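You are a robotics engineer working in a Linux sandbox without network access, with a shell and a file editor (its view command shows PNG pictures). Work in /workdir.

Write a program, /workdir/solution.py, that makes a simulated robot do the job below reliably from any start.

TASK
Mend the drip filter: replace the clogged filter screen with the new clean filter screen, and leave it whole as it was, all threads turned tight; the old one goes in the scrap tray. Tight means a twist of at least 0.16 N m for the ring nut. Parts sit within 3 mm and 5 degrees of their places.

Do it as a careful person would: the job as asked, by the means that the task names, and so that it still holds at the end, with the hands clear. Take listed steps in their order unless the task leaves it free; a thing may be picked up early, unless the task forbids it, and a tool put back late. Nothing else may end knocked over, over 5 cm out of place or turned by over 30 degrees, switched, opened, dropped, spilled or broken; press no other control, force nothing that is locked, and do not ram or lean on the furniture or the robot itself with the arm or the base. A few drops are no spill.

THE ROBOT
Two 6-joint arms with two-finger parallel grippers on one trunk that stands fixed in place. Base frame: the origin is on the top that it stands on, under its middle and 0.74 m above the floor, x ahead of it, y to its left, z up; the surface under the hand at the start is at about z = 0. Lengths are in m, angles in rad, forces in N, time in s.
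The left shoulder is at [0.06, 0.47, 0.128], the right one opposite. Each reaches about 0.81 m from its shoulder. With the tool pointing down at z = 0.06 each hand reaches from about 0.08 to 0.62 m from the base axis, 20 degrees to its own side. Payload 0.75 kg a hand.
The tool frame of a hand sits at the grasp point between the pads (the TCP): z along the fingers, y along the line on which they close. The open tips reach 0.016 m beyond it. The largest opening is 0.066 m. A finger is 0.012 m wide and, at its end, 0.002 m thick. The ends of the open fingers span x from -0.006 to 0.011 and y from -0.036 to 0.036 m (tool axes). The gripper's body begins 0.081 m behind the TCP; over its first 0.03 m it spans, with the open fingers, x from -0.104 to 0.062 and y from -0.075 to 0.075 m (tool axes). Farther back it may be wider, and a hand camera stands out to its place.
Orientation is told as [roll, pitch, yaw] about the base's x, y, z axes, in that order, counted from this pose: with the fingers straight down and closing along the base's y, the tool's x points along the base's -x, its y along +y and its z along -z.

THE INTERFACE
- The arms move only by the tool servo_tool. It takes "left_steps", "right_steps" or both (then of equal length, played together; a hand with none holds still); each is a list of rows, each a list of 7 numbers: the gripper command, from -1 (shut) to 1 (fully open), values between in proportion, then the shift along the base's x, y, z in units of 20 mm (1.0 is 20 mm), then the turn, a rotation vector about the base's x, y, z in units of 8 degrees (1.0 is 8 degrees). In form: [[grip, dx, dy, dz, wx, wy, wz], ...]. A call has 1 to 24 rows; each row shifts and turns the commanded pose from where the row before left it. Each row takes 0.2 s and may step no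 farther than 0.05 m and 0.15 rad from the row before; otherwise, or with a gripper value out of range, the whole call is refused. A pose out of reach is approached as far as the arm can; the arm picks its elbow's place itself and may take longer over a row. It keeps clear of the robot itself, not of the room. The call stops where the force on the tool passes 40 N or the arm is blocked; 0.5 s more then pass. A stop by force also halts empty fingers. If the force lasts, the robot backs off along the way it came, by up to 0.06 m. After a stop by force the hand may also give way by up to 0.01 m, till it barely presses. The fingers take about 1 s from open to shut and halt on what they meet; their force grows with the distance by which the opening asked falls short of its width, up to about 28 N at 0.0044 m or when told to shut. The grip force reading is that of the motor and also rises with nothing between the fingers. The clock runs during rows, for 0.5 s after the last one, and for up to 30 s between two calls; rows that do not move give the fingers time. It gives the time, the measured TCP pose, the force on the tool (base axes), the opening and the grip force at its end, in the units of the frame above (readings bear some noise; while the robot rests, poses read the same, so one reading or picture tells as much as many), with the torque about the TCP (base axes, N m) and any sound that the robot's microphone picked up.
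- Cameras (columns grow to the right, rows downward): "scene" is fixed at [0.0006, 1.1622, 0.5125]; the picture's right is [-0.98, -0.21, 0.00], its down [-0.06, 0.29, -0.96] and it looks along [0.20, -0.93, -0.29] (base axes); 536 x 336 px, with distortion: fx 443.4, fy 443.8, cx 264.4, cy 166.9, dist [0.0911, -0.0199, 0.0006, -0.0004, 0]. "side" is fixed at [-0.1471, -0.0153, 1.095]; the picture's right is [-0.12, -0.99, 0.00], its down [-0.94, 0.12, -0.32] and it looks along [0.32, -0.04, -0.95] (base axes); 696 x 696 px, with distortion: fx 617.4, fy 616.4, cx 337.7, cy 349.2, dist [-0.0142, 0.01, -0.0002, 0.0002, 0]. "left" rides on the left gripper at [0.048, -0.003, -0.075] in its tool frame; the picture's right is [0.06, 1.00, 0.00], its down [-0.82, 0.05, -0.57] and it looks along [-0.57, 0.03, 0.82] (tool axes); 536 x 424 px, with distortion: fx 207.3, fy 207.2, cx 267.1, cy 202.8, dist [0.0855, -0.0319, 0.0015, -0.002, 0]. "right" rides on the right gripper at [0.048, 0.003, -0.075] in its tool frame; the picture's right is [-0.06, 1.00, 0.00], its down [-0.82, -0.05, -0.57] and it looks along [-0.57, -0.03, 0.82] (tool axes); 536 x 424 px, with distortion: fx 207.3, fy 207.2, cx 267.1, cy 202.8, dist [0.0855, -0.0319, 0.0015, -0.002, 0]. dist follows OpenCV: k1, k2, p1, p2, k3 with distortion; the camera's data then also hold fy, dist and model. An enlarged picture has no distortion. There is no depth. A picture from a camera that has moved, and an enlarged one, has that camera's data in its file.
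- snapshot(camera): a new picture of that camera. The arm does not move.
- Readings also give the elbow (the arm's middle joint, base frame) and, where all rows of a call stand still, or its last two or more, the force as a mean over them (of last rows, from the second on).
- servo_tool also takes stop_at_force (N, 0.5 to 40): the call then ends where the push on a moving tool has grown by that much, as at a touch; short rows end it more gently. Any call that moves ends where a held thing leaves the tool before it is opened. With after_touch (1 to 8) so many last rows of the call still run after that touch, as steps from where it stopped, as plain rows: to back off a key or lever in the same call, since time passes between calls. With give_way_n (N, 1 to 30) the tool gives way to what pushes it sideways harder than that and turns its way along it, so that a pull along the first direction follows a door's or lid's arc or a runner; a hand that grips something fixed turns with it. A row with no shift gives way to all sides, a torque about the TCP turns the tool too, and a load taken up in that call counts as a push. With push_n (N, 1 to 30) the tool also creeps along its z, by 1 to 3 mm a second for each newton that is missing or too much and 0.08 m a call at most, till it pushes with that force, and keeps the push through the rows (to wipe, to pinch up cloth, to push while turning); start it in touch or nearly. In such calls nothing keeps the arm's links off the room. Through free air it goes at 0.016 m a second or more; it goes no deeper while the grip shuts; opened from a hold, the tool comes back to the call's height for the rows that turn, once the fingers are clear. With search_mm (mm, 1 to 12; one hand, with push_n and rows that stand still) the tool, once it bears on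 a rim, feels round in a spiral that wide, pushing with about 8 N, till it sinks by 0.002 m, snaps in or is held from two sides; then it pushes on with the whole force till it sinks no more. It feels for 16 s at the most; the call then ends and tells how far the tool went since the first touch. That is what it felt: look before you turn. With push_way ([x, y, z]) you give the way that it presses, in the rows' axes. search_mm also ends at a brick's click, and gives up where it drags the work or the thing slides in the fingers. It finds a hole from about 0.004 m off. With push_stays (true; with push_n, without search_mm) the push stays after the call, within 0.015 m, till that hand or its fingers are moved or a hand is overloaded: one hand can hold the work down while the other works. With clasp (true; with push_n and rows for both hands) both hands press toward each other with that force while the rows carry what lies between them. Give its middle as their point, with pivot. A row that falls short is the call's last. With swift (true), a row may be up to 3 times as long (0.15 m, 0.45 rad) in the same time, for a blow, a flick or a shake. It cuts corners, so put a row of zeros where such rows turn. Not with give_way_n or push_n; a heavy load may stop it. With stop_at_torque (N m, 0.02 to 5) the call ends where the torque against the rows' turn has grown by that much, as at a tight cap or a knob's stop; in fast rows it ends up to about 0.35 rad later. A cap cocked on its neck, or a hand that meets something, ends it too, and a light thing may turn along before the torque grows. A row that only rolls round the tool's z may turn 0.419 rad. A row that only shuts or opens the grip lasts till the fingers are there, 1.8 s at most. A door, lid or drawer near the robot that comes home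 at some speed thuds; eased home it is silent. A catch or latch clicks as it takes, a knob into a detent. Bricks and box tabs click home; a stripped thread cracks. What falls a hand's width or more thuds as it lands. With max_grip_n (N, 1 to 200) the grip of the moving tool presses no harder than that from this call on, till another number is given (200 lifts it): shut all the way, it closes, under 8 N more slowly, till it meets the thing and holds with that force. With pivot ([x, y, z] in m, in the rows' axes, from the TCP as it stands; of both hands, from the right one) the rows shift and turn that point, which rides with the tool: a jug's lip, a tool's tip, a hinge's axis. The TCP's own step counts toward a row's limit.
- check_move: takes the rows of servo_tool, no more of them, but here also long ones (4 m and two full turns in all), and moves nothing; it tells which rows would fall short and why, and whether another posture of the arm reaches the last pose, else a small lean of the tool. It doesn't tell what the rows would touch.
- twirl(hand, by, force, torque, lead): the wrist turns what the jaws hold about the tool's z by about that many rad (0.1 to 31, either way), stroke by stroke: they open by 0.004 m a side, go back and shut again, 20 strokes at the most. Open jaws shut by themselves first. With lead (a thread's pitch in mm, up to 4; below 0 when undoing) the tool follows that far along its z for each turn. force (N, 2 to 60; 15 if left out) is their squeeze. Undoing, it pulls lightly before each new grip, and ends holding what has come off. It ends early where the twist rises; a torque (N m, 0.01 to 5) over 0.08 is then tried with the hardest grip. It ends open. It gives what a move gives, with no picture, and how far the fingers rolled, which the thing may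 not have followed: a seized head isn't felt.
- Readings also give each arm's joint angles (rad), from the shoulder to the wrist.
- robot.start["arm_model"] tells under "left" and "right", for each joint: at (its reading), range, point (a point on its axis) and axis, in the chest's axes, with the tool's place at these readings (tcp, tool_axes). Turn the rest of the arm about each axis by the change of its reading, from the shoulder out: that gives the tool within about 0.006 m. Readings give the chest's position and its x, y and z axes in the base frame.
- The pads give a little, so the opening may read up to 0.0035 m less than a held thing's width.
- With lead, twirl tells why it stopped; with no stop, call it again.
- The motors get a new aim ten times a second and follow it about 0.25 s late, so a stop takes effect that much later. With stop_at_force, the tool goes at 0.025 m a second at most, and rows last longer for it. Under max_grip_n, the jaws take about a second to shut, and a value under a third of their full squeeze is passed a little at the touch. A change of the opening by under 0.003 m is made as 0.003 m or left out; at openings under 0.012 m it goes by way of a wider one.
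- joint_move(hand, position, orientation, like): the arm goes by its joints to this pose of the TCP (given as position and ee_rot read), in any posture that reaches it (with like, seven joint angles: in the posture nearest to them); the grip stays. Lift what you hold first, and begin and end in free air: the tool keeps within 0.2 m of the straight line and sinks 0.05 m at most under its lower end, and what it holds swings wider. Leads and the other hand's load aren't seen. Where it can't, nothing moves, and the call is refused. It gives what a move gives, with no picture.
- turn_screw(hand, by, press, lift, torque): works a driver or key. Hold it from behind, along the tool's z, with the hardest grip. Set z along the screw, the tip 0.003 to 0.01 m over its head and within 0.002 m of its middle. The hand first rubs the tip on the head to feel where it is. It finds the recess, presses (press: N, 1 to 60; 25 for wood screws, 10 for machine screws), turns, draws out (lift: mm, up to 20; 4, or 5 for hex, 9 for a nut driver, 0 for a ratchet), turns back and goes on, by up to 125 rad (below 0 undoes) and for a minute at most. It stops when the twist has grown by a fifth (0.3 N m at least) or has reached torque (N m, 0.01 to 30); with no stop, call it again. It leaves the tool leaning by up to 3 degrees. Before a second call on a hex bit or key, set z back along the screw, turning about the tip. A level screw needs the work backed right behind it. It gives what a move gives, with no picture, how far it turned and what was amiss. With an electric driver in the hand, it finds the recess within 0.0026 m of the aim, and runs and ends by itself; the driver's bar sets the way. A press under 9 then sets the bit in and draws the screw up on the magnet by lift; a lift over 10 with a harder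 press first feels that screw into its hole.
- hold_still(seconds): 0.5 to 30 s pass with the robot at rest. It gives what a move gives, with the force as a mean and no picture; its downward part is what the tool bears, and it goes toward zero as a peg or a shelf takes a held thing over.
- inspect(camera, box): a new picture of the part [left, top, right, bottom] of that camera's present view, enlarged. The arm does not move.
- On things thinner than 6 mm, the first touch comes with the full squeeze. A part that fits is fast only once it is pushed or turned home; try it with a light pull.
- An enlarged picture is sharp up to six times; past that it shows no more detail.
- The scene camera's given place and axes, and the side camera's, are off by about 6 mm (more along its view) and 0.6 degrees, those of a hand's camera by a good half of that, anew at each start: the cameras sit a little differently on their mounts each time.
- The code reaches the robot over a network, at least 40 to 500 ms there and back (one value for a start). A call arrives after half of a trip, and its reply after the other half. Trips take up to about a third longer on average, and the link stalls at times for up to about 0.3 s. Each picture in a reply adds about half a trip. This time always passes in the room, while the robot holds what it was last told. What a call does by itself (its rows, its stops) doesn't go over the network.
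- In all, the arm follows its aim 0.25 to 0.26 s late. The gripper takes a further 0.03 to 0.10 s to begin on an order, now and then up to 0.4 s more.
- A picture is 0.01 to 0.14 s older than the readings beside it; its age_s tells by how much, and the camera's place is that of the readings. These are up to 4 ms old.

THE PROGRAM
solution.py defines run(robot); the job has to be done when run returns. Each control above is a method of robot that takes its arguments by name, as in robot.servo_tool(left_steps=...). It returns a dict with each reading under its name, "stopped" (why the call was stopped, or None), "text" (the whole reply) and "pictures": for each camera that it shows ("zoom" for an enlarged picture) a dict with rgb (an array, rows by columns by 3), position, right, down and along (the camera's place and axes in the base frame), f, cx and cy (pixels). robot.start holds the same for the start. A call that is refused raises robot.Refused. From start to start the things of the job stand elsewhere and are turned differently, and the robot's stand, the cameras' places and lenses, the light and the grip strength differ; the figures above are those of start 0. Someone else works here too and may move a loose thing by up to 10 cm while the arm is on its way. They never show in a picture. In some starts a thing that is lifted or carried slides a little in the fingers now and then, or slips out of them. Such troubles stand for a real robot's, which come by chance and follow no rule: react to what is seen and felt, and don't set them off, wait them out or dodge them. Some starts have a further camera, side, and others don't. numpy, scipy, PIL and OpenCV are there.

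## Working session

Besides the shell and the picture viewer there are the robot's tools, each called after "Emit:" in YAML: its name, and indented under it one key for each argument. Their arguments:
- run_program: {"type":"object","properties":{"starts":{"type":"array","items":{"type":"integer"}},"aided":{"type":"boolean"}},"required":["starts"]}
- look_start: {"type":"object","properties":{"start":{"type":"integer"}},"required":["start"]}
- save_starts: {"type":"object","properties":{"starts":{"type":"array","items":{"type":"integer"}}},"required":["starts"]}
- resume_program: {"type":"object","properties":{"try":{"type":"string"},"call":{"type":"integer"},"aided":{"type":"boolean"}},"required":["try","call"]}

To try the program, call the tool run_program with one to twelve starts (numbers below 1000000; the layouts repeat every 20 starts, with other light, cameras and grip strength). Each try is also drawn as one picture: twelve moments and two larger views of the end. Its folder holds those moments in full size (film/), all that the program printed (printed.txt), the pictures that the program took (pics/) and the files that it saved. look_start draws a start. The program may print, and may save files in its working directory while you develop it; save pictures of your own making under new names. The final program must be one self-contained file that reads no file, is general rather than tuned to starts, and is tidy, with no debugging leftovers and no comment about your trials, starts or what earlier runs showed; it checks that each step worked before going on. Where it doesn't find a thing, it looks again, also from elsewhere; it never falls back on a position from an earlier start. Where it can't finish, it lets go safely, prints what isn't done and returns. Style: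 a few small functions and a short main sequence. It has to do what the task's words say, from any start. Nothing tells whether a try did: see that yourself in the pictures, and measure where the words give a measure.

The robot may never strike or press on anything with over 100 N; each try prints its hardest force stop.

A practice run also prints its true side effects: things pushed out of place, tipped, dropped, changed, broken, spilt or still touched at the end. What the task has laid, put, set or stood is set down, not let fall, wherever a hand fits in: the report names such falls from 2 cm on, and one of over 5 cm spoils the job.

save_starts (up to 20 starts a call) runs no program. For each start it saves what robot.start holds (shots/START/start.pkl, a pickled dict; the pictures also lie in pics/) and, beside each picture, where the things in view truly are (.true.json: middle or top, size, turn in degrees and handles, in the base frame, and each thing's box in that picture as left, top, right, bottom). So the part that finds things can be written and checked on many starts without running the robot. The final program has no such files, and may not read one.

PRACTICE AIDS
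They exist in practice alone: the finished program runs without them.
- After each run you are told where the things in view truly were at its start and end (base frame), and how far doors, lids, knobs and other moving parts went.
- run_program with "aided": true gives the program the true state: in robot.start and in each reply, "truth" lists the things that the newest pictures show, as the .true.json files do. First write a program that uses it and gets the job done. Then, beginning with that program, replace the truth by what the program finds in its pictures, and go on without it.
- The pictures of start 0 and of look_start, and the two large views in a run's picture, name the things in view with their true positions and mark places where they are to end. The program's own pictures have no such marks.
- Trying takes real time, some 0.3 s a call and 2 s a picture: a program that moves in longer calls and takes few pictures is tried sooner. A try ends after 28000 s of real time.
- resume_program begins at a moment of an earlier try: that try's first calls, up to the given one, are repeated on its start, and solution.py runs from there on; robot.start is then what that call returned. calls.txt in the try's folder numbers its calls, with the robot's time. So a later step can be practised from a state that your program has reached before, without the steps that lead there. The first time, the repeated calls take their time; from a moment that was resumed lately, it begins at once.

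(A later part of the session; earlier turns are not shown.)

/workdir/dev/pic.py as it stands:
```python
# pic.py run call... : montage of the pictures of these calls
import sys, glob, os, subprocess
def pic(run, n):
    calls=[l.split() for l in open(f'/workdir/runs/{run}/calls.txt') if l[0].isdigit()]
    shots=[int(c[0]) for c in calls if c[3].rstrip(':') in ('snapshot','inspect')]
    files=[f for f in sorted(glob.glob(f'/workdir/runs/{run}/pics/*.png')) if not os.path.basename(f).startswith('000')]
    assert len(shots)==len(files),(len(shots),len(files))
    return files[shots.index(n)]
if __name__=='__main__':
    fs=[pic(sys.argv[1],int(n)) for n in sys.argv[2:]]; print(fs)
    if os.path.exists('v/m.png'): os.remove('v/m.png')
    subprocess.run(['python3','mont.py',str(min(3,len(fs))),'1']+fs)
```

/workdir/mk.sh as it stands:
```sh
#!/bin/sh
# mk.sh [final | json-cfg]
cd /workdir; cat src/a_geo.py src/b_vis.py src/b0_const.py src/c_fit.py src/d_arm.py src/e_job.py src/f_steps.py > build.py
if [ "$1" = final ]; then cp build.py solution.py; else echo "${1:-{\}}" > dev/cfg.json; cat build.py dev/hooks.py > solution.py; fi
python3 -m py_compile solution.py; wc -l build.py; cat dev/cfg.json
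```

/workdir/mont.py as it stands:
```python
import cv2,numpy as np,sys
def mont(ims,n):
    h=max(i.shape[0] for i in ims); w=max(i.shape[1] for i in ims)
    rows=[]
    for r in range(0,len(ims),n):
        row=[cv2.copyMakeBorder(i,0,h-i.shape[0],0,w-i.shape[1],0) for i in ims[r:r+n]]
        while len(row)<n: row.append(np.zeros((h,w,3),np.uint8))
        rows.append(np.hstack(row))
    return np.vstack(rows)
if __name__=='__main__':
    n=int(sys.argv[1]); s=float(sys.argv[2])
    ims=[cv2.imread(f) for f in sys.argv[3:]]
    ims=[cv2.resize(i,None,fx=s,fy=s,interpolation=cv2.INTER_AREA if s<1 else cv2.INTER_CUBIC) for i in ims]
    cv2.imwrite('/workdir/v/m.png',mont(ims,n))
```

```bash
cd /workdir && cat src/a_geo.py src/b_vis.py src/b0_const.py src/c_fit.py src/d_arm.py
```

```text
"""Mends the drip filter: ring nut and bowl off, clogged screen into the tray, clean screen in, bowl on, nut tight.

All things are found with the hand cameras. The arms' readings are some millimetres and degrees off, so each view
that shows the screws of the filter's board corrects them, and a held part is measured in the fingers before it is put.
Poses are 4 x 4 matrices in the base frame; lengths are in m, angles in rad.
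"""
import itertools
from contextlib import contextmanager, suppress
from dataclasses import dataclass

import cv2
import numpy as np
from numpy.linalg import inv, norm
from scipy import ndimage
from scipy.optimize import least_squares
from scipy.spatial.transform import Rotation

UP = np.array([0.0, 0.0, 1.0])
DOWN = np.diag([-1.0, 1.0, -1.0])


def rot(vector):
    return Rotation.from_rotvec(vector).as_matrix()


def rotvec(matrix):
    return Rotation.from_matrix(matrix).as_rotvec()


def unit(v):
    return v / np.maximum(norm(v, axis=-1, keepdims=True), 1e-9)


def pose(position=(0, 0, 0), rotation=np.eye(3)):
    T = np.eye(4)
    T[:3, :3], T[:3, 3] = rotation, position
    return T


def apply(T, points):
    return np.asarray(points) @ T[:3, :3].T + T[:3, 3]


def raised(T, height):
    return pose(height * UP) @ T


def pointing(yaw=0.0, tilt=0.0):
    return rot([0, 0, yaw]) @ rot([0, -tilt, 0]) @ DOWN


def swing(a, b):
    """The shortest rotation vector that turns the unit vector a into b."""
    axis = np.cross(a, b)
    return unit(axis) * np.arctan2(norm(axis), a @ b)


def camera_pose(picture):
    axes = np.c_[picture["right"], picture["down"], picture["along"]]
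    return pose(picture["position"], Rotation.from_matrix(axes).as_matrix())


class View:
    """A picture, the pose T of its camera, and maps of how red, blue, dark or bare each pixel is."""

    def __init__(self, picture, T, arm=None, reading=None):
        self.T, self.arm, self.reading, self.fixed = T, arm, reading, False
        self.focal = np.array([picture["f"], picture.get("fy", picture["f"])])
        self.centre = np.array([picture["cx"], picture["cy"]])
        self.lens = np.array(picture.get("dist", np.zeros(5)), float)
        rgb = np.asarray(picture["rgb"], np.float32)
        self.light = rgb.mean(-1)
        self.dark = np.log(280 / (self.light + 25))
        smooth = np.log(cv2.GaussianBlur(rgb, (0, 0), 1) + 5)
        hue = smooth[..., ::2] - smooth[..., 1:2]
        greenish = (hue.max(-1) < -0.05) & (self.light > 60)
        green = np.median(hue[greenish], axis=0) if greenish.any() else TABLE_HUE
        hue -= green
        (r, b), g = cv2.split(rgb[..., ::2] * np.exp(np.clip(TABLE_HUE - green, -0.15, 0.15))), rgb[..., 1]
        self.red = np.clip((r - g) / (3 * self.light + 40) / 0.35, 0, 1)
        self.blue = np.clip((b - r) / (3 * self.light + 40) / 0.3, 0, 1)
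        self.table = (np.clip(2 - norm(hue, axis=-1) / 0.07, 0, 1) * (self.light > 50)).astype(np.float32)
        self.metal = (np.clip(hue[..., 1] / 0.15, 0, 1) * (hue[..., 0] < hue[..., 1] + 0.03) * (self.light > 60))

    def pixels(self, points, T=None):
        T = self.T if T is None else T
        q = (np.asarray(points) - T[:3, 3]) @ T[:3, :3]
        x, y = np.moveaxis(q[..., :2] / np.maximum(q[..., 2:], 1e-3), -1, 0)
        k1, k2, p1, p2, k3 = self.lens
        r = np.minimum(x * x + y * y, 3.2)
        gain = 1 + r * (k1 + r * (k2 + r * k3))
        bent = [x * gain + 2 * p1 * x * y + p2 * (r + 2 * x * x), y * gain + 2 * p2 * x * y + p1 * (r + 2 * y * y)]
        return np.stack(bent, -1) * self.focal + self.centre

    def sample(self, image, points):
        uv = np.moveaxis(self.pixels(points)[..., ::-1], -1, 0)
        return ndimage.map_coordinates(image, uv, np.float32, order=1)


def grid(centre, half, step):
    ticks = np.arange(-half, half + step / 2, step)
    return np.stack(np.meshgrid(ticks, ticks, [0], indexing="ij"), -1)[:, :, 0] + centre


def circle(radius, z=0.0, count=32):
    angles = np.arange(count) * 2 * np.pi / count
    return np.c_[radius * np.cos(angles), radius * np.sin(angles), np.full(count, z)]


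def peaks(image, width, least, most):
    """Row and column of the strongest local maxima."""
    found = np.argwhere((image == ndimage.maximum_filter(image, width)) & (image > least))
    return found[np.argsort(-image[tuple(found.T)])[:most]]


def band(radius, bottom, top):
    return np.r_[circle(radius, bottom), circle(radius, top)]


# The things' shapes in their own frames: the board's screw heads, a screen's two red rings, the blue nut, the tray.
SCREWS = np.array([(i * x, j * y, z) for x, y, z in ((0.037, 0.105, 0.0185), (0.026, 0.06, 0.0255))
                   for i in (-1, 1) for j in (-1, 1)])
SCREEN = [np.r_[band(0.012, 0.001, 0.009), circle(0.011)], np.r_[band(0.012, 0.076, 0.084), circle(0.011, 0.085)]]
NUT = [band(0.0287, 0, 0.02)]
TRAY = [np.array(list(itertools.product((-0.055, 0.055), (-0.065, 0.065), (0, 0.028))))]
LYING = pose([-0.0425, 0, 0.012], rot([0, np.pi / 2, 0]))  # a screen on its side, with its middle over the origin

# Heights over the table: the socket's floor and rim, the nut's underside, the bowl's seat and the tray's floor.
SOCKET, COLLAR, NUT_TIGHT, NUT_LOOSE, BOWL_SEAT, TRAY_FLOOR = 0.078, 0.092, 0.074, 0.083, 0.086, 0.004
PITCH = 0.003
TWIST = 0.55  # N m as read; the joints' friction takes a good part of it

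# The gripper in the tool's frame: the fingers as its camera sees them, and points that must keep clear of things.
FINGERS = [np.array([(x, side * y, z) for x, y, z in ((-0.0061, 0.033, -0.02), (-0.0002, 0.033, 0.0144), (0.0092, 0.033, 0.0144),
            (0.0092, 0.0354, 0.0144), (0.0144, 0.0405, -0.006), (0.005, 0.04, -0.02))]) for side in (-1, 1)]
BODY = np.array(list(itertools.product(np.linspace(-0.108, 0.066, 8), np.linspace(-0.075, 0.075, 7), (-0.078, -0.115, -0.15))))
FINGER_SIDES = np.array([(0.004, side * (0.04 + 0.4 * (0.016 - z)), z) for side in (-1, 0, 1) for z in (0.016, -0.01, -0.035, -0.06)])
PAD = 0.004  # the pads' middle along the tool's x
GAZE = np.array([-0.22, 0, 0.975])  # a line of sight that the fingers leave free
SHAKE = np.array([0.012, 0.027, -0.024, 0.018, -0.0054, 0.012])  # the swing of each joint that overcomes its friction

TABLE_HUE = np.float32([-0.095, -0.19])  # log of the table's red and blue over its green, in white light
CELL, TALLEST = 0.005, 0.27  # the grid of the table's map, and how high an unknown thing may be
STRIPS = (0.27, 0.2), (0.22, -0.1), (0.16, -0.38)  # the hands' x and tilt for views that cover the table
YAWS = np.radians(np.arange(-180, 180, 15))
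TILTS = np.arange(-0.1, 0.55, 0.1)  # of the hand against a part that stands
SLANT = 1.1  # a tilt that lets the hand both take a lying screen and stand it up


def outline(view, solids, T):
    """Points on the outline of convex solids at the pose T, and the way out at each, in the solids' frame."""
    eye = apply(inv(T), view.T[:3, 3])
    points, outward = [], []
    for solid in solids:
        flat = view.pixels(apply(T, solid)).astype(np.float32)
        hull = cv2.convexHull(flat, returnPoints=False)[:, 0]
        hull = np.r_[hull, hull[0]]
        run = np.r_[0, np.cumsum(norm(np.diff(flat[hull], axis=0), axis=1) + 1e-6)]
        edge, share = np.divmod(np.interp((np.arange(56) + 0.5) / 56 * run[-1], run, np.arange(len(hull))), 1)
        start, along = solid[hull][edge.astype(int)], np.diff(solid[hull], axis=0)[edge.astype(int)]
        here = start + share[:, None] * along
        across = unit(np.cross(along, here - eye))
        points.append(here)
        outward.append(across * np.sign((across * (here - solid.mean(0))).sum(1, keepdims=True)))
    points = np.concatenate(points)
    pixel = norm(points - eye, axis=1, keepdims=True) / view.focal[0]
    return points, np.concatenate(outward) * pixel


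def fit(view, shade, solids, T, spread, pivot=(0, 0, 0)):
    """The pose near T at which the solids' outline lies on edges of the map `shade`, and how much of it does.

    `spread` tells how far off T may be: turns about the pivot, then shifts, along T's own axes."""
    spread, pivot, rng = np.asarray(spread, float), np.asarray(pivot, float), np.random.default_rng(0)

    def moved(x):
        R = rot(x[:3] * spread[:3])
        return T @ pose(pivot + x[3:] * spread[3:] - R @ pivot, R)

    x, scatter = np.zeros(6), np.eye(6)
    for _ in range(7):
        points, outward = outline(view, solids, moved(x))
        trials = rng.multivariate_normal(x, scatter, 250)
        turns, shifts = rot(trials[:, :3] * spread[:3]).transpose(0, 2, 1), trials[:, None, 3:] * spread[3:]
        centres = view.pixels(apply(T, (points - pivot) @ turns + pivot + shifts))
        blur = np.clip(0.3 * norm(centres.std(0), axis=1).mean(), 0.7, 12)
        soft = cv2.GaussianBlur(shade, (0, 0), blur)
        inside, outside = (view.sample(soft, apply(T, (points + side * blur * outward - pivot) @ turns + pivot + shifts))
                           for side in (-1, 1))
        score = np.clip(inside - outside, -0.2, 0.5).mean(1)
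        best = trials[np.argsort(-score * np.exp(-0.02 * (trials ** 2).sum(1)))[:25]]
        x, scatter = best.mean(0), 0.85 * np.cov(best.T) + 0.15 * scatter
    for reach in (4, 3, 2):
        points, outward = outline(view, solids, moved(x))
        steps = np.linspace(-reach - 2, reach + 2, 8 * reach + 17)
        profile = view.sample(shade, apply(moved(x), points[:, None] + outward[:, None] * steps[:, None]))
        fall = -ndimage.gaussian_filter1d(profile, 3, order=1)[:, 8:-8] * 10
        strength = np.clip(fall.max(1) / 0.25 - 0.3, 0, 1)
        crest = np.maximum(fall - 0.8 * fall.max(1, keepdims=True), 1e-9)
        offset = crest @ steps[8:-8] / crest.sum(1)
        seen, normal = apply(moved(x), points + outward * offset[:, None]), outward @ moved(x)[:3, :3].T

        def misses(x):
            return ((apply(moved(x), points) - seen) * normal).sum(1) / (normal ** 2).sum(1)

        for _ in range(3):
            weight = np.sqrt(strength / (1 + (misses(x) / 0.7) ** 2))
            x = least_squares(lambda x: np.r_[weight * misses(x), x], x).x
    return moved(x), np.mean(strength * (abs(misses(x)) < 1))


def match_screws(view, board, turn):
    """Dark dots that lie as the board's screws do: (screws, dots, the board's pose by them), or None."""
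    ground = grid(board[:3, 3] + 0.021 * UP, 0.17, 0.0007)
    dark = cv2.GaussianBlur(view.sample(view.dark, ground), (0, 0), 0.8)
    around = cv2.circle(np.zeros((19, 19), np.uint8), (9, 9), 8, 1)
    core = cv2.erode(dark, cv2.getStructuringElement(cv2.MORPH_ELLIPSE, (5, 5)))
    dots = ground[tuple(peaks(cv2.GaussianBlur(core - cv2.dilate(dark, around), (0, 0), 1), 9, 0.07, 25).T)]
    screws = apply(board, SCREWS)
    want, have = screws[:, :2] @ [1, 1j], dots[:, :2] @ [1, 1j]
    middle, best, found = board[:2, 3] @ [1, 1j], 3, None
    for (a, b), (i, j) in itertools.product(itertools.combinations(range(8), 2), itertools.permutations(range(len(dots)), 2)):
        k = (have[i] - have[j]) / (want[a] - want[b])
        shift = (middle - want[a]) * k + have[i] - middle
        if abs(abs(k) - 1) > 0.15 or abs(np.angle(k)) > turn or abs(shift) > 0.06:
            continue
        gaps = abs(((want - want[a]) * k + have[i])[:, None] - have)
        score = np.clip(1 - (gaps.min(1) / 0.008) ** 2, 0, 1).sum()
        if score > best:
            hit = gaps.min(1) < 0.008
            there = pose([shift.real, shift.imag, 0]) @ board @ pose(rotation=rot(np.angle(k) * UP))
            best, found = score, (screws[hit], dots[gaps.argmin(1)[hit]], there)
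    return found


def dot_centre(view, point):
    """The exact middle of the screw head near `point`, or None if it isn't in plain view."""
    for _ in range(3):
        offsets = grid(np.zeros(3), 0.0065, 0.0002)
        light, radius = view.sample(view.light, point + offsets), norm(offsets, axis=-1)
        rim, plane = (radius > 0.005) & (radius < 0.0063), offsets + UP
        light = light / np.maximum(plane @ np.linalg.lstsq(plane[rim], light[rim], rcond=None)[0], 1)
        depth = 1 - np.median(light[radius < 0.002])
        if depth < 0.15 or light[rim].std() > 0.3 * depth or light[rim].min() <= 0:
            return None
        weight = np.clip(((1 - light) / depth - 0.3) / 0.4, 0, 1) * (radius < 0.0052)
        point = point + np.tensordot(weight, offsets, 2) / weight.sum()
    return point


def align(view, points, seen):
    """Moves the view's camera so that `points` appear where `seen` now do; gives the worst miss in pixels."""
    pixels, start = view.pixels(seen), view.T

    def misses(x):
        T = start @ pose(x[3:] * 0.1, rot(x[:3] * 0.3))
        return np.r_[(view.pixels(points, T) - pixels).ravel() / 0.2, x]

    x = least_squares(misses, np.zeros(6), loss="soft_l1").x
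    view.T = start @ pose(x[3:] * 0.1, rot(x[:3] * 0.3))
    return norm(view.pixels(points) - pixels, axis=1).max()


def well_spread(points):
    return len(points) >= 4 and np.linalg.svd(points - np.mean(points, axis=0), compute_uv=False)[1] > 0.04


def fix_on_board(view, board):
    """Puts the view's camera where the board's screws say that it is; False if too few of them show."""
    match, before = match_screws(view, board, 0.25), view.T
    if match and well_spread(match[0]):
        align(view, *match[:2])
        for slack in np.array([0.02, 0.0035]) * view.focal[0]:
            pairs = [(screw, dot_centre(view, screw)) for screw in apply(board, SCREWS)]
            pairs = [pair for pair in pairs if pair[1] is not None and norm(np.diff(view.pixels(pair), axis=0)) < slack]
            miss = align(view, *np.swapaxes(pairs, 0, 1)) if well_spread([pair[0] for pair in pairs]) else np.inf
        if miss < slack and norm(rotvec(view.T[:3, :3] @ before[:3, :3].T)) < 0.25:
            return True
    view.T = before
    return False


class Trouble(Exception):
    """A step didn't come out as it should."""


class Arm:
    """One arm with its camera. Poses are true ones; `error` takes the motors' readings to them."""

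    def __init__(self, robot, side):
        self.robot, self.side, self.sign = robot, side, 1 if side == "left" else -1
        self.reply, self.grip, self.error = robot.start, 1.0, np.eye(4)
        self.aim = self.reading()  # what the arm will read once friction lets it follow its command
        self.home = pose([0.28, 0.45 * self.sign, 0.32], pointing())
        self.load = self.hold = None  # the part in the fingers, and the tool's pose in that part's frame
        model, picture = robot.start["arm_model"][side], robot.start["pictures"][side]
        shoulder, elbow, wrist = np.array(model["point"])[[1, 3, 5]]
        self.shoulder = shoulder + robot.start["chest position"]
        self.links = norm(elbow - shoulder), norm(wrist - elbow), norm(model["tcp"] - wrist)
        self.camera = View(picture, inv(self.aim) @ camera_pose(picture))  # its pose is in the tool's frame

    def read(self, name):
        return self.reply[f"{self.side}_{name}"]

    def reading(self):
        return pose(self.read("position"), Rotation.from_euler("xyz", self.read("ee_rot")).as_matrix() @ DOWN)

    def true(self, reading=None):
        reading = self.reading() if reading is None else reading
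        return pose(reading[:3, 3] + self.error[:3, 3], self.error[:3, :3] @ reading[:3, :3])

    def as_read(self, T):
        return pose(T[:3, 3] - self.error[:3, 3], self.error[:3, :3].T @ T[:3, :3])

    def learn(self, view):
        """Takes the error of the readings from a view whose true place is known."""
        T = view.T @ inv(self.camera.T)
        self.error = pose(T[:3, 3] - view.reading[:3, 3], T[:3, :3] @ view.reading[:3, :3].T)

    def calibrate(self, views):
        """Finds how the camera sits on its mount from the open fingers in some views."""
        shifts = []
        for view in views:
            tool = view.T @ inv(self.camera.T)
            shifts.append((inv(tool) @ fit(view, view.dark, FINGERS, tool, [0, 0, 0, 0.005, 0.005, 0.005])[0])[:3, 3])
        self.camera.T = pose(-np.median(shifts, axis=0)) @ self.camera.T

    def look(self, points=None):
        """A view from the hand's camera, enlarged round `points` if these are given."""
        T = self.true() @ self.camera.T
        if points is None:
            picture = self.robot.snapshot(camera=self.side)["pictures"][self.side]
        else:
            pixels, size = self.camera.pixels(points, T), np.array(self.camera.light.shape[::-1])
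            half = size * np.clip((np.ptp(pixels, axis=0) / size).max() / 2 + 0.03, 0.12, 0.5)
            middle = np.clip((pixels.min(0) + pixels.max(0)) / 2, half, size - half)
            box = [int(v) for v in np.r_[middle - half, middle + half]]
            picture = self.robot.inspect(camera=self.side, box=box)["pictures"]["zoom"]
        return View(picture, T, self, self.reading())

    def joints(self, reading):
        """The six joints' axes, and a point on each."""
        (upper, fore, hand), z = self.links, reading[:3, 2]
        wrist = reading[:3, 3] - hand * z
        line = wrist - self.shoulder
        side = unit(np.cross(UP, line))
        along = rot(side * np.arccos(min((line @ line + fore ** 2 - upper ** 2) / (2 * norm(line) * fore), 1))) @ unit(line)
        return (np.array([-UP, side, side, -along, unit(np.cross(along, z)), -z]),
                np.array([self.shoulder, self.shoulder, wrist - fore * along, wrist, wrist, wrist]))

    def strain(self, T):
        """How near the joints are to their limits at a pose: 1 is at a limit."""
        reading = self.as_read(T)
        axes, points = self.joints(reading)
        line = points[3] - self.shoulder
        roll, bend, twist = np.arccos(np.clip([axes[2] @ axes[4], axes[3] @ axes[5], axes[4] @ reading[:3, 1]], -1, 1))
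        lean = np.arccos(unit(points[2] - self.shoulder)[2])
        return max(1 + (norm(line) - sum(self.links[:2]) + 0.008) / 0.2, 0.15 / norm(line[:2]), lean / 1.2,
                   roll / 1.9, abs(bend - 1.25) / 0.92, twist / 2.45)

    def path(self, start, end, step=0.03, turn=0.13):
        """Poses along the straight way, the wrist rolling within its range."""
        def coordinates(T):
            lean = swing(-UP, T[:3, 2])
            x, y, _ = (rot(-lean) @ T[:3, :3] @ DOWN)[:, 0]
            middle = -1.2 * self.sign
            return np.r_[T[:3, 3], lean[:2], (np.arctan2(y, x) - middle + np.pi) % (2 * np.pi) - np.pi + middle]

        a, b = coordinates(start), coordinates(end)
        count = int(max(norm(b[:3] - a[:3]) / step, (norm(b[3:5] - a[3:5]) + abs(b[5] - a[5])) / turn)) + 2
        return [pose(c[:3], rot([c[3], c[4], 0]) @ pointing(c[5])) for c in np.linspace(a, b, count)]

    def move(self, T, step=0.03, shake=0.0, touching=False, **options):
        """Goes straight to T; False if something stopped it. A fading shake of the joints frees them of friction."""
        poses = self.path(self.aim, self.as_read(T), min(step, 0.02) if shake else step, 0.08 if shake else 0.13)
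        self.aim = poses[-1]
        if shake:
            sizes = np.r_[0, np.full(len(poses) - 1, 0.5), np.linspace(shake, 0.2, int(18 * shake)), 0, 0]
            axes, points = self.joints(self.aim)
            shift, turn = SHAKE @ np.cross(axes, self.aim[:3, 3] - points), SHAKE @ axes
            poses = [pose(P[:3, 3] + size * shift, rot(size * turn) @ P[:3, :3]) for P, size in
                     zip(poses + [self.aim] * len(sizes), sizes * (-1) ** np.arange(len(sizes)))]
        rows = [[self.grip, *(b[:3, 3] - a[:3, 3]) / 0.02, *rotvec(b[:3, :3] @ a[:3, :3].T) / np.radians(8)]
                for a, b in zip(poses, poses[1:])]
        for first in range(0, len(rows), 24):
            self.play(rows[first:first + 24], **options)
            if self.reply["stopped"]:
                break
        fell_short = norm((self.reading() - self.aim)[:3, 3]) > 0.025
        if self.reply["stopped"] or (shake or fell_short) and not touching:
            self.aim = self.reading()
        return not self.reply["stopped"]

    def settle(self, T, slack=0.0025):
        """Shakes the hand into T till it reads within `slack` of it."""
        for _ in range(4):
            self.move(T, 0.012, shake=0.8)
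            if abs(self.true() - T)[:3, 3].max() < slack:
                return

    def play(self, rows, **options):
        try:
            self.reply = self.robot.servo_tool(**{f"{self.side}_steps": np.array(rows, float).tolist()}, **options)
        except self.robot.Refused as refusal:
            self.aim = self.reading()
            raise Trouble(f"the {self.side} arm refused a move: {refusal}")

    def set_grip(self, grip, force=200):
        self.grip = grip
        self.play([[grip, 0, 0, 0, 0, 0, 0]], max_grip_n=force)

    def holds(self):
        return self.load is not None and abs(self.read("width") - self.load.width) < 0.005

    def twist(self):
        """The clockwise torque that the wrist puts on what it holds."""
        return -self.reading()[:3, 2] @ self.read("torque")
```

```bash
cd /workdir && mkdir -p src_029 && cp src/*.py src_029/ && ./mk.sh '{"faults": {"drop clogged screen": {"n":1,"table":0.04,"lean":0.3}, "drop clean screen": {"n":1,"lean":0.3}, "shift bowl":[0.05,-0.06,0], "shift scrap tray":[0.04,0.06,0]}}'
```

```text
1048 build.py
{"faults": {"drop clogged screen": {"n":1,"table":0.04,"lean":0.3}, "drop clean screen": {"n":1,"lean":0.3}, "shift bowl":[0.05,-0.06,0], "shift scrap tray":[0.04,0.06,0]}}
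```

Emit:
run_program:
  starts: [320,323,328,331,336,339]
  aided: true

```text
start 320: the program ran to its end; ended at 357 s after 170 calls; force stops 0; side effects: none; picture: runs/030_start320/film.png
truly, at the start (base frame, m): clean filter screen middle [0.189, -0.101, 0.043], turned 174.0 degrees; filter bowl middle [0.22, 0.05, 0.128], turned -90.0 degrees; ring nut middle [0.22, 0.05, 0.084], turned -90.0 degrees; clogged filter screen middle [0.22, 0.05, 0.121], turned -90.0 degrees; scrap tray top [0.21, 0.27, 0.004], turned -90.0 degrees; scrap tray middle [0.21, 0.27, 0.014], turned -90.0 degrees; drip filter leaflet middle [0.497, 0.131, 0.133], turned -105.0 degrees
truly, at the end (base frame, m): clean filter screen middle [0.189, -0.101, 0.043], turned 174.0 degrees; filter bowl middle [0.332, 0.099, 0.042], turned -142.0 degrees; ring nut middle [0.331, 0.099, 0.01], turned 71.0 degrees; clogged filter screen middle [0.092, 0.01, 0.012], turned -177.0 degrees; scrap tray top [0.21, 0.27, 0.004], turned -90.0 degrees; scrap tray middle [0.21, 0.27, 0.014], turned -90.0 degrees; drip filter leaflet middle [0.497, 0.131, 0.133], turned -105.0 degrees
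Trouble: the clogged screen isn't in the fingers.
Trouble: the clogged screen is out of reach.
Trouble: the clogged screen is out of reach.
Trouble: the clogged screen is out of reach.
Not done: scrap old screen, fit new screen, put back bowl, tighten nut

start 323: the program ran to its end; ended at 596 s after 278 calls; force stops 0; side effects: none; picture: runs/030_start323/film.png
truly, at the start (base frame, m): clean filter screen middle [0.3, 0.027, 0.043], turned -123.0 degrees; filter bowl middle [0.22, 0.05, 0.128], turned -90.0 degrees; ring nut middle [0.22, 0.05, 0.084], turned -90.0 degrees; clogged filter screen middle [0.22, 0.05, 0.121], turned -90.0 degrees; scrap tray top [0.21, 0.27, 0.004], turned -90.0 degrees; drip filter leaflet middle [0.479, 0.178, 0.133], turned -94.0 degrees; scrap tray middle [0.21, 0.27, 0.014], turned -90.0 degrees
truly, at the end (base frame, m): clean filter screen middle [0.31, -0.052, 0.012], turned 30.0 degrees; filter bowl middle [0.109, 0.054, 0.042], turned -144.0 degrees; ring nut middle [0.109, 0.055, 0.01], turned -10.0 degrees; clogged filter screen middle [0.202, 0.27, 0.016], turned 135.0 degrees; scrap tray top [0.21, 0.27, 0.004], turned -90.0 degrees; scrap tray middle [0.21, 0.27, 0.014], turned -90.0 degrees; drip filter leaflet middle [0.482, 0.176, 0.133], turned -93.0 degrees
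Trouble: the clogged screen isn't in the fingers.
Trouble: the clogged screen is out of reach.
Trouble: the clean screen isn't in the fingers.
Trouble: the clean screen is out of reach.
Trouble: the clean screen is out of reach.
Trouble: the clean screen is out of reach.
Not done: fit new screen, put back bowl, tighten nut

start 328: the program ran to its end; ended at 695 s after 308 calls; force stops 2, the hardest at 53 N; side effects: none; picture: runs/030_start328/film.png
truly, at the start (base frame, m): clean filter screen middle [0.105, -0.25, 0.043], turned 131.0 degrees; filter bowl middle [0.32, -0.05, 0.128], turned -90.0 degrees; ring nut middle [0.32, -0.05, 0.084], turned -90.0 degrees; clogged filter screen middle [0.32, -0.05, 0.121], turned -90.0 degrees; scrap tray top [0.31, 0.17, 0.004], turned -90.0 degrees; scrap tray middle [0.31, 0.17, 0.014], turned -90.0 degrees; drip filter leaflet middle [0.624, 0.05, 0.133], turned -82.0 degrees
truly, at the end (base frame, m): clean filter screen middle [0.261, -0.239, 0.012], turned -147.0 degrees; filter bowl middle [0.442, -0.174, 0.042], turned -135.0 degrees; ring nut middle [0.442, -0.175, 0.01], turned 45.0 degrees; clogged filter screen middle [0.312, 0.169, 0.016], turned -45.0 degrees; scrap tray top [0.31, 0.17, 0.004], turned -90.0 degrees; scrap tray middle [0.31, 0.17, 0.014], turned -90.0 degrees
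Trouble: the clogged screen isn't in the fingers.
Trouble: the clean screen isn't in the fingers.
Trouble: the clean screen isn't where it was.
Trouble: the clean screen is out of reach.
Trouble: the clean screen is out of reach.
Not done: fit new screen, put back bowl, tighten nut

start 331: the program ran to its end; ended at 937 s after 407 calls; force stops 0; side effects: none; picture: runs/030_start331/film.png
truly, at the start (base frame, m): clean filter screen middle [0.283, -0.247, 0.043], turned -141.0 degrees; filter bowl middle [0.27, 0.0, 0.128], turned -90.0 degrees; ring nut middle [0.27, 0.0, 0.084], turned -90.0 degrees; clogged filter screen middle [0.27, 0.0, 0.121], turned -90.0 degrees; scrap tray top [0.26, 0.22, 0.004], turned -90.0 degrees; scrap tray middle [0.26, 0.22, 0.014], turned -90.0 degrees; drip filter leaflet middle [0.527, 0.056, 0.133], turned -106.0 degrees
truly, at the end (base frame, m): clean filter screen middle [0.271, 0.0, 0.121], turned -7.0 degrees; filter bowl middle [0.271, 0.0, 0.128], turned -67.0 degrees; ring nut middle [0.27, 0.0, 0.084], turned 39.0 degrees; clogged filter screen middle [0.257, 0.218, 0.016], turned -46.0 degrees; scrap tray top [0.26, 0.22, 0.004], turned -90.0 degrees; scrap tray middle [0.26, 0.22, 0.014], turned -90.0 degrees
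Trouble: the clogged screen isn't in the fingers.
Trouble: the clean screen isn't in the fingers.
Trouble: the bowl isn't where it was.
The filter is mended.

start 336: the program ran to its end; ended at 657 s after 293 calls; force stops 0; side effects: none; picture: runs/030_start336/film.png
truly, at the start (base frame, m): clean filter screen middle [0.327, -0.243, 0.043], turned -5.0 degrees; filter bowl middle [0.32, -0.1, 0.128], turned -90.0 degrees; ring nut middle [0.32, -0.1, 0.084], turned -90.0 degrees; clogged filter screen middle [0.32, -0.1, 0.121], turned -90.0 degrees; scrap tray top [0.31, 0.12, 0.004], turned -90.0 degrees
truly, at the end (base frame, m): clean filter screen middle [0.431, -0.331, 0.012], turned 112.0 degrees; filter bowl middle [0.454, -0.185, 0.042], turned -88.0 degrees; ring nut middle [0.455, -0.185, 0.01], turned 71.0 degrees; clogged filter screen middle [0.308, 0.116, 0.016], turned -42.0 degrees; scrap tray top [0.31, 0.12, 0.004], turned -90.0 degrees
Trouble: the clogged screen isn't in the fingers.
Trouble: the clogged screen isn't where it was.
Trouble: the clean screen isn't in the fingers.
Trouble: the clean screen is out of reach.
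Trouble: the clean screen is out of reach.
Trouble: the clean screen is out of reach.
Not done: fit new screen, put back bowl, tighten nut

start 339: the program ran to its end; ended at 376 s after 164 calls; force stops 0; side effects: none; picture: runs/030_start339/film.png
truly, at the start (base frame, m): clean filter screen middle [0.388, -0.079, 0.043], turned 58.0 degrees; filter bowl middle [0.32, 0.0, 0.128], turned -90.0 degrees; ring nut middle [0.32, 0.0, 0.084], turned -90.0 degrees; clogged filter screen middle [0.32, 0.0, 0.121], turned -90.0 degrees; scrap tray top [0.31, 0.22, 0.004], turned -90.0 degrees; scrap tray middle [0.31, 0.22, 0.014], turned -90.0 degrees; drip filter leaflet middle [0.57, -0.112, 0.133], turned -94.0 degrees
truly, at the end (base frame, m): clean filter screen middle [0.388, -0.079, 0.043], turned 58.0 degrees; filter bowl middle [0.297, -0.203, 0.042], turned 155.0 degrees; ring nut middle [0.296, -0.203, 0.01], turned 20.0 degrees; clogged filter screen middle [0.108, 0.099, 0.012], turned 147.0 degrees; scrap tray top [0.31, 0.22, 0.004], turned -90.0 degrees; scrap tray middle [0.31, 0.22, 0.014], turned -90.0 degrees
Trouble: the clogged screen isn't in the fingers.
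Trouble: the clogged screen is out of reach.
Trouble: the clogged screen is out of reach.
Trouble: the clogged screen is out of reach.
Not done: scrap old screen, fit new screen, put back bowl, tighten nut
```

```bash
cd /workdir && for s in 323 336; do echo "== $s"; awk '/fit_new_screen/{f=1} f' runs/030_start$s/log.txt | grep -v -E "look |sightings" | cut -c1-190 | tail -32; done
```

```text
== 323
257 move l [277 190 333] ln [14 -1] y-1 lagz 13 miss [0.6 -0.3 13.4] 
259 move r [274 -173 317] ln [12 -0] y0 lagz -3 miss [-1.7 -1 -2.8] 
261 move l [228 162 334] ln [-4 -1] y0 lagz 14 miss [1.5 0.4 14] 
263 move r [226 -171 318] ln [-6 -1] y0 lagz -2 miss [0.4 -0 -1.9] 
265 move l [171 182 332] ln [-22 -1] y0 lagz 12 miss [4.1 -8.4 12] 
267 move r [167 -181 316] ln [-23 -1] y0 lagz -4 miss [1.5 4.2 -4.1] 
268 spot clean screen True at [309.8 -48.6 14.1] lean [30.4 -48.5] ERR [-0.2 3.4 2.1] tilt 90 yaw 30
268 travel right to [221.1 -41.7 242.7] strain 0.64 room 161
268 travel left to [280 450 320] strain 0.74 room 304
269 move l [289 442 334] ln [-0 -2] y-0 lagz 14 miss [1.4 -4 13.7] 
270 move r [225 -49 240] ln [10 5] y30 lagz -3 miss [-2.7 -2.6 -3] 
271 spot clean screen True at [309.6 -51.2 11.6] lean [28.3 -49.8] ERR [-0.4 0.8 -0.4] tilt 90 yaw 30
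271 plan None
271 TROUBLE the clean screen is out of reach
271 ===== fit_new_screen
271 travel right to [223.1 -43 238.3] strain 0.62 room 157
272 move r [228 -46 236] ln [10 5] y30 lagz -2 miss [-1.4 0.9 -2.1] 
273 spot clean screen True at [308.9 -51.3 13.1] lean [29 -49.4] ERR [-1.1 0.7 1.1] tilt 90 yaw 30
273 plan None
273 TROUBLE the clean screen is out of reach
273 ===== fit_new_screen
273 travel right to [225.2 -24.2 217.3] strain 0.68 room 113
274 move r [229 -31 213] ln [11 2] y15 lagz -4 miss [-2.2 -2.2 -4.3] 
275 spot clean screen True at [310.8 -51.4 9.1] lean [28.4 -49.8] ERR [0.8 0.6 -2.9] tilt 90 yaw 30
275 plan None
275 TROUBLE the clean screen is out of reach
276 move r [227 -30 245] ln [12 1] y15 miss [-1.5 1 -5.1] sh
276 travel left to [280 450 320] strain 0.74 room 304
277 move l [289 443 333] ln [0 -2] y-0 lagz 13 miss [1.2 -3.1 13.2] 
277 travel right to [280 -450 320] strain 0.74 room 304
278 move r [285 -454 323] ln [0 1] y0 lagz 3 miss [0.2 0.4 3] 
278 robot 595.5 real 815.334804058075 cpu 48.603438049
== 336
272 move l [273 203 320] ln [12 0] y-1 lagz 0 miss [-0.5 3.2 0.1] 
274 move r [269 -154 322] ln [14 -2] y-0 lagz 2 miss [1.4 -0.3 2.1] 
276 move l [226 163 321] ln [-7 -0] y-0 lagz 1 miss [3.7 1.5 0.6] 
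278 move r [218 -148 323] ln [-5 -2] y0 lagz 3 miss [0.7 0.7 3.3] 
280 move l [167 194 319] ln [-23 -0] y0 lagz -1 miss [3.5 -5.2 -0.6] 
282 move r [163 -139 323] ln [-21 -2] y0 lagz 3 miss [5.2 4 3.2] 
283 spot clean screen True at [432.4 -335.3 8.5] lean [-52.4 -23.2] ERR [1.4 -4.3 -3.5] tilt 90 yaw 112
283 travel right to [459.9 -328.1 220.4] strain 0.64 room 196
283 travel left to [280 450 320] strain 0.72 room 304
284 move l [289 455 325] ln [-1 -1] y-0 lagz 5 miss [1.7 -2.2 4.8] 
285 move r [454 -322 223] ln [-0 -2] y0 lagz 3 miss [-0.8 1.1 3] 
286 spot clean screen True at [418.8 -322.9 12.4] lean [-52.6 -22.6] ERR [-12.2 8.1 0.4] tilt 90 yaw 112
286 plan None
286 TROUBLE the clean screen is out of reach
286 ===== fit_new_screen
286 travel right to [447.3 -316.4 219.6] strain 0.61 room 191
287 move r [446 -310 217] ln [-1 -2] y0 lagz -3 miss [3.7 1.9 -2.5] 
288 spot clean screen True at [421 -324.3 11.9] lean [-52.7 -22.6] ERR [-10 6.7 -0.1] tilt 90 yaw 112
288 plan None
288 TROUBLE the clean screen is out of reach
289 move r [448 -309 251] ln [-1 -3] y-0 miss [2.6 0.4 1.1] sh
289 ===== fit_new_screen
289 travel right to [444.6 -317.8 240.6] strain 0.66 room 213
290 move r [441 -312 236] ln [-0 -1] y-0 lagz -5 miss [1.7 0.9 -5] 
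291 spot clean screen True at [420.8 -324.1 12.3] lean [-52.6 -22.6] ERR [-10.2 6.9 0.3] tilt 90 yaw 112
291 plan None
291 TROUBLE the clean screen is out of reach
291 travel left to [280 450 320] strain 0.72 room 304
292 move l [289 456 323] ln [-1 -1] y-0 lagz 3 miss [1.2 -2 3.4] 
292 travel right to [280 -450 320] strain 0.74 room 304
293 move r [277 -440 325] ln [1 0] y0 lagz 5 miss [4.6 1.8 4.9] 
293 robot 656.5 real 849.2568881511688 cpu 49.947176285
```

```bash
cd /workdir && awk '/FAULT drop clean/{f=1} f' runs/030_start328/log.txt | grep -v -E "look |sightings" | cut -c1-200 | head -90
```

```text
208 FAULT drop clean screen
209 set_grip (1.0,) r [109 -250 124] ln [-16 -17] y2 lagz 2
210 move r [119 -237 159] ln [-16 -17] y2 lagz -1 miss [-1.6 0.6 -1] 
211 set_grip (-1,) r [119 -237 160] ln [-16 -16] y2 lagz -0 Fz -1 w 0.0
211 travel right to [326.4 -53.4 170.2] strain 0.78 room 26
212 move r [322 -49 168] ln [-0 1] y-1 lagz -2 Fz -6 w 0.0 miss [-2.4 1.4 -1.7] 
213 TROUBLE the clean screen isn't in the fingers
214 set_grip (1.0,) r [323 -52 166] ln [-0 -1] y-1 lagz -1
215 move r [325 -49 237] ln [-0 -1] y-2 lagz -2 miss [1.1 3.4 -2.3] 
215 ===== fit_new_screen
215 travel right to [258.2 -68.1 218.5] strain 0.58 room 144
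216 move r [257 -60 211] ln [10 3] y15 lagz -8 miss [1 5.8 -7.5] 
217 TROUBLE the clean screen isn't where it was
217 travel right to [280 -450 320] strain 0.78 room 304
218 move r [285 -443 318] ln [-1 1] y0 lagz -2 miss [0.8 4.7 -2.4] 
219 move l [262 167 317] ln [10 -0] y-1 lagz -3 miss [-2.3 -0.4 -2.7] 
221 move r [268 -190 320] ln [13 0] y0 lagz -0 miss [-1.8 1.8 -0.3] 
223 move l [214 169 320] ln [-5 0] y-0 lagz -0 miss [0.1 -0.3 -0.2] 
225 move r [221 -162 320] ln [-5 1] y-0 lagz -0 miss [2.1 3 -0.2] 
227 move l [156 164 321] ln [-22 -0] y0 lagz 1 miss [2.4 -3.5 1.2] 
229 move r [164 -185 318] ln [-23 0] y-0 lagz -2 miss [4.6 9.1 -1.7] 
230 spot clean screen True at [157.1 -262.8 12.7] lean [-57.3 -1.7] ERR [2.1 1.2 0.7] tilt 90 yaw 94
230 travel right to [176.4 -259.8 244.3] strain 0.62 room 216
230 travel left to [280 450 320] strain 0.70 room 304
231 move l [268 451 321] ln [-1 -1] y-0 lagz 1 miss [-0.9 -1.5 0.5] 
232 move r [179 -253 248] ln [-1 0] y-0 lagz 4 miss [2.2 5.6 3.5] 
233 spot clean screen True at [153.2 -257.5 15] lean [-57.2 -3.8] ERR [-1.8 6.5 3] tilt 90 yaw 94
233 plan clean screen right tilt 51 yaw -125
233 travel right to [128 -259.5 92.4] strain 0.76 room 80
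235 move r [128 -257 99] ln [25 0] y-177 lagz 7 miss [-1 2.7 6.9] 
236 track clean screen q 0.67 at [164 -275.6 13.4] lean [-57.3 -0] ERR [9 -11.6 1.4] tilt 90 yaw 94
237 move r [139 -274 84] ln [25 -2] y179 miss [-0.6 1.6 4] sh
238 track clean screen q 0.59 at [164.5 -274.7 11.9] lean [-57.3 -0] ERR [9.5 -10.7 -0.1] tilt 90 yaw 94
239 move r [140 -276 18] ln [25 -0] y180 miss [-0.5 -1 0.9] sh
240 track clean screen q 0.49 at [164.8 -272.6 8] lean [-57.3 0.4] ERR [9.8 -8.6 -4] tilt 90 yaw 94
241 move r [139 -273 15] ln [27 -0] y180 miss [-1.2 -0.3 2.8] sh
242 track clean screen q 0.46 at [165.1 -271.9 6.8] lean [-57.3 -1.5] ERR [10.1 -7.9 -5.2] tilt 90 yaw 94
243 STOP stopped in row 1 (right hand): the force on the tool passed its limit at 53 N (the readings are from after the stop); the commanded pose is now the me
243 set_grip (-1,) r [139 -272 14] ln [30 0] y-177 lagz -0 Fz 1 w 46.7
244 move r [141 -283 38] ln [26 -2] y-179 lagz -3 Fz -5 w 22.4 miss [0.1 -10 -3.1] sh
245 check_load q 0.47/0.29 at [169.2 -283.4 30.3] lean [-56.7 -0.3] ERR [8.2 -10.4 -3.7] tilt 91 yaw 96 grip@ [-6.1 -0.9 68] tilt [46.7 -0.1]
246 move r [141 -283 78] ln [26 -1] y-179 Fz -2 w 22.4 miss [-0.6 -10 -3.5] sh
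247 check_load q 0.47/0.41 at [168.6 -283.6 70.1] lean [-56.6 -0.1] ERR [6.6 -10.6 -4.9] tilt 90 yaw 96 grip@ [-5.6 -1.1 68.2] tilt [46.3 -0.1]
247 travel right to [202.7 -57.5 111.4] strain 0.74 room 40
249 move r [198 -58 109] ln [40 21] y29 lagz -2 Fz 1 w 22.4 miss [-2.3 -1.9 -2.4] 
250 check_load q 0.47/0.41 at [199.8 -56.6 79.8] lean [-0.3 1.2] ERR [20.8 -5.6 -4.2] tilt 165 yaw -107 grip@ [-4.9 -1.3 68.4] tilt [45.8 -0]
251 move r [200 -55 89] ln [40 21] y29 Fz -1 w 22.4 miss [-0.9 1.6 -2.5] sh
252 move r [200 -55 71] ln [40 23] y30 lagz 3 Fz 3 w 22.4 miss [-0.8 1.3 3.4] sh
253 move r [203 -53 71] ln [40 24] y30 lagz 9 Fz 10 w 22.4 miss [1.9 3.4 8.9] sh
254 MOVED clean filter screen [0.18, -0.047, 0.044] [0.22, -0.029, 0.012] 90
254 set_grip (1.0,) r [202 -54 66] ln [40 23] y30 lagz 4
255 move r [202 -55 129] ln [40 22] y30 lagz -10 miss [0 -0.6 -10.2] 
256 TROUBLE the clean screen isn't where it was
257 move r [203 -51 244] ln [39 22] y30 miss [0.3 3.6 -5.5] sh
257 ===== fit_new_screen
257 travel right to [266.1 -66 200.4] strain 0.55 room 125
258 move r [263 -66 204] ln [12 3] y14 lagz 4 miss [-0.5 -2.6 3.9] 
259 TROUBLE the clean screen isn't where it was
259 travel right to [280 -450 320] strain 0.77 room 304
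260 move r [284 -446 327] ln [0 1] y-1 lagz 7 miss [-0.2 1.5 7.2] 
261 move l [263 194 319] ln [12 0] y-0 lagz -1 miss [-0.9 -0.2 -1.1] 
263 move r [269 -160 326] ln [14 0] y-1 lagz 6 miss [-0.1 -0.2 6.5] 
265 move l [215 154 319] ln [-7 0] y-0 lagz -1 miss [1.2 0.2 -0.6] 
267 move r [219 -155 328] ln [-5 0] y-1 lagz 8 miss [0 0.7 8.3] 
269 move l [157 187 321] ln [-23 -0] y-0 lagz 1 miss [3.5 -3.4 0.5] 
271 move r [165 -149 325] ln [-21 -0] y-1 lagz 5 miss [5.9 3.2 5.1] 
272 spot clean screen True at [223.5 -20.3 15.2] lean [-52.9 -21.9] ERR [3.5 8.7 3.2] tilt 90 yaw -65
272 travel left to [210.6 12 216.5] strain 0.63 room 162
272 travel right to [280 -450 320] strain 0.77 room 304
273 move r [285 -446 329] ln [0 1] y-1 lagz 9 miss [0.9 2 9.4] 
274 move l [205 16 213] ln [10 -2] y-15 lagz -4 miss [-2 2.4 -3.5] 
275 spot clean screen True at [227.1 -19.2 20.7] lean [-52.5 -23] ERR [7.1 9.8 8.7] tilt 90 yaw -65
275 plan clean screen right tilt 57 yaw 19
275 travel right to [236 -18.1 100.7] strain 0.59 room 85
275 travel left to [280 450 320] strain 0.70 room 304
276 move l [270 450 319] ln [-1 -1] y-0 lagz -1 miss [0.3 -2.8 -1.4] 
277 move r [232 -21 107] ln [0 0] y22 lagz 6 miss [-1.3 -5 6] 
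278 track clean screen q 0.74 at [218.5 -28.8 18] lean [52.5 22.9] ERR [-1.5 0.2 6] tilt 90 yaw -65
279 move r [223 -29 87] ln [-0 -0] y22 miss [-1.6 -2.5 -1.5] sh
280 track clean screen q 0.74 at [218.9 -27.8 15.8] lean [52.5 23] ERR [-1.1 1.2 3.8] tilt 90 yaw -65
281 move r [225 -28 29] ln [1 1] y24 miss [-0.2 -2.5 6.5] sh
282 track clean screen q 0.62 at [219.5 -28.2 15.1] lean [52.8 22.3] ERR [-0.5 0.8 3.1] tilt 90 yaw -65
283 move r [225 -24 22] ln [0 0] y23 miss [-0.5 1.2 0.3] sh
284 track clean screen q 0.72 at [219.4 -28.4 15.6] lean [53.2 21.4] ERR [-0.6 0.6 3.6] tilt 90 yaw -65
285 move r [225 -27 18] ln [1 0] y22 miss [-0.7 -1 -4.2] sh
286 track clean screen q 0.63 at [219.6 -28.6 15.3] lean [53.2 21.3] ERR [-0.4 0.4 3.3] tilt 90 yaw -65
287 set_grip (-1,) r [225 -27 19] ln [1 0] y22 lagz 0 Fz 0 w 21.9
288 move r [225 -26 48] ln [0 -0] y22 lagz -4 Fz -3 w 21.9 miss [-0.4 0.5 -4.3] sh
289 check_load q 0.71/0.71 at [220.1 -27.7 43.9] lean [53 21.8] ERR [-0.9 0.3 2.9] tilt 89 yaw -65 grip@ [-4.2 -0.2 43.9] tilt [57.3 -0]
290 move r [227 -25 88] ln [0 -0] y22 Fz -2 w 21.9 miss [1.7 1.5 -4.5] sh
```

```bash
cd /workdir && grep -n -E "STOP|TROUBLE" runs/030_start328/log.txt | cut -c1-330; awk '$1>=290' runs/030_start328/log.txt | grep -v -E "look |sightings" | cut -c1-170 | head -30; rm -f v/m.png; python3 dev/pic.py 030_start328 240 242 245 250
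```

```text
191:140 TROUBLE the clogged screen isn't in the fingers
206:147 TROUBLE the clogged screen isn't where it was
309:213 TROUBLE the clean screen isn't in the fingers
316:217 TROUBLE the clean screen isn't where it was
350:243 STOP stopped in row 1 (right hand): the force on the tool passed its limit at 53 N (the readings are from after the stop); the commanded pose is now the me
369:256 TROUBLE the clean screen isn't where it was
375:259 TROUBLE the clean screen isn't where it was
430:299 STOP stopped in row 1 (right hand): the force on the tool passed its limit at 43 N (the readings are from after the stop); the commanded pose is now the me
442:303 TROUBLE the clean screen is out of reach
452:306 TROUBLE the clean screen is out of reach
290 move r [227 -25 88] ln [0 -0] y22 Fz -2 w 21.9 miss [1.7 1.5 -4.5] sh
291 check_load q 0.71/0.71 at [222.2 -26.6 83.7] lean [53 21.7] ERR [-0.8 0.4 2.7] tilt 90 yaw -66 grip@ [-4.1 -0.1 43.9] tilt [57.3 -0]
291 travel right to [272.6 -234.8 56.1] strain 0.73 room 40
292 move r [227 -25 88] ln [0 -0] y22 lagz 0 Fz -2 w 21.9 miss [0 0.1 0.4] 
293 move r [272 -229 98] ln [0 1] y22 lagz 10 Fz 1 w 21.9 miss [-1.1 3 9.9] 
294 move r [272 -234 98] ln [1 -1] y-60 lagz 10 Fz -3 w 21.9 miss [-1.6 -1.6 10.1] 
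295 move r [275 -231 72] ln [2 -1] y-60 lagz 16 Fz 5 w 21.9 miss [1.6 1.7 16] 
296 check_load q 0.70/0.70 at [272.1 -226 67.7] lean [28.6 -49.6] ERR [0.1 6 1.7] tilt 92 yaw -150 grip@ [-4.2 -0.1 43.9] tilt [57.3 -0]
297 move r [272 -231 49] ln [1 -1] y-60 Fz 2 w 21.9 miss [-1.3 1.1 12.3] sh
298 move r [274 -232 18] ln [1 0] y-60 lagz 5 Fz 14 w 21.9 miss [0.6 0.9 5.3] sh
299 STOP stopped in row 1 (right hand): the force on the tool passed its limit at 43 N (the readings are from after the stop); the commanded pose is now the me
299 set_grip (1.0,) r [266 -236 19] ln [-0 -1] y-59 lagz 7
300 move r [258 -242 90] ln [-2 -2] y-59 lagz -1 miss [-8 -5.6 -1.4] 
301 track clean screen q 0.76 at [260.2 -230.4 12.7] lean [29.3 -49.2] ERR [-0.8 8.6 0.7] tilt 90 yaw -147
301 travel right to [221.1 -193.9 221.1] strain 0.46 room 193
302 move r [216 -195 222] ln [-1 -1] y0 lagz 1 miss [-5 -2.1 0.7] 
303 spot clean screen True at [262.3 -239.4 6.8] lean [30.4 -48.6] ERR [1.3 -0.4 -5.2] tilt 90 yaw -147
303 plan None
303 TROUBLE the clean screen is out of reach
304 move r [211 -199 255] ln [-0 -3] y1 miss [-6.3 -1.6 5] sh
304 ===== fit_new_screen
304 travel right to [217.4 -203.3 236.4] strain 0.48 room 214
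305 move r [219 -201 236] ln [0 -1] y0 lagz -1 miss [1.6 0.5 -0.6] 
306 spot clean screen True at [262 -239.2 7] lean [30.5 -48.5] ERR [1 -0.2 -5] tilt 90 yaw -147
306 plan None
306 TROUBLE the clean screen is out of reach
306 travel left to [280 450 320] strain 0.70 room 304
307 move l [271 450 321] ln [-1 -1] y-0 lagz 1 miss [1.3 -2.2 0.6] 
307 travel right to [280 -450 320] strain 0.81 room 304
308 move r [285 -447 320] ln [-0 1] y0 lagz -0 miss [0.6 1 -0.5] 
['/workdir/runs/030_start328/pics/283_right.png', '/workdir/runs/030_start328/pics/285_right.png', '/workdir/runs/030_start328/pics/288_right.png', '/workdir/runs/030_start328/pics/293_right.png']
```

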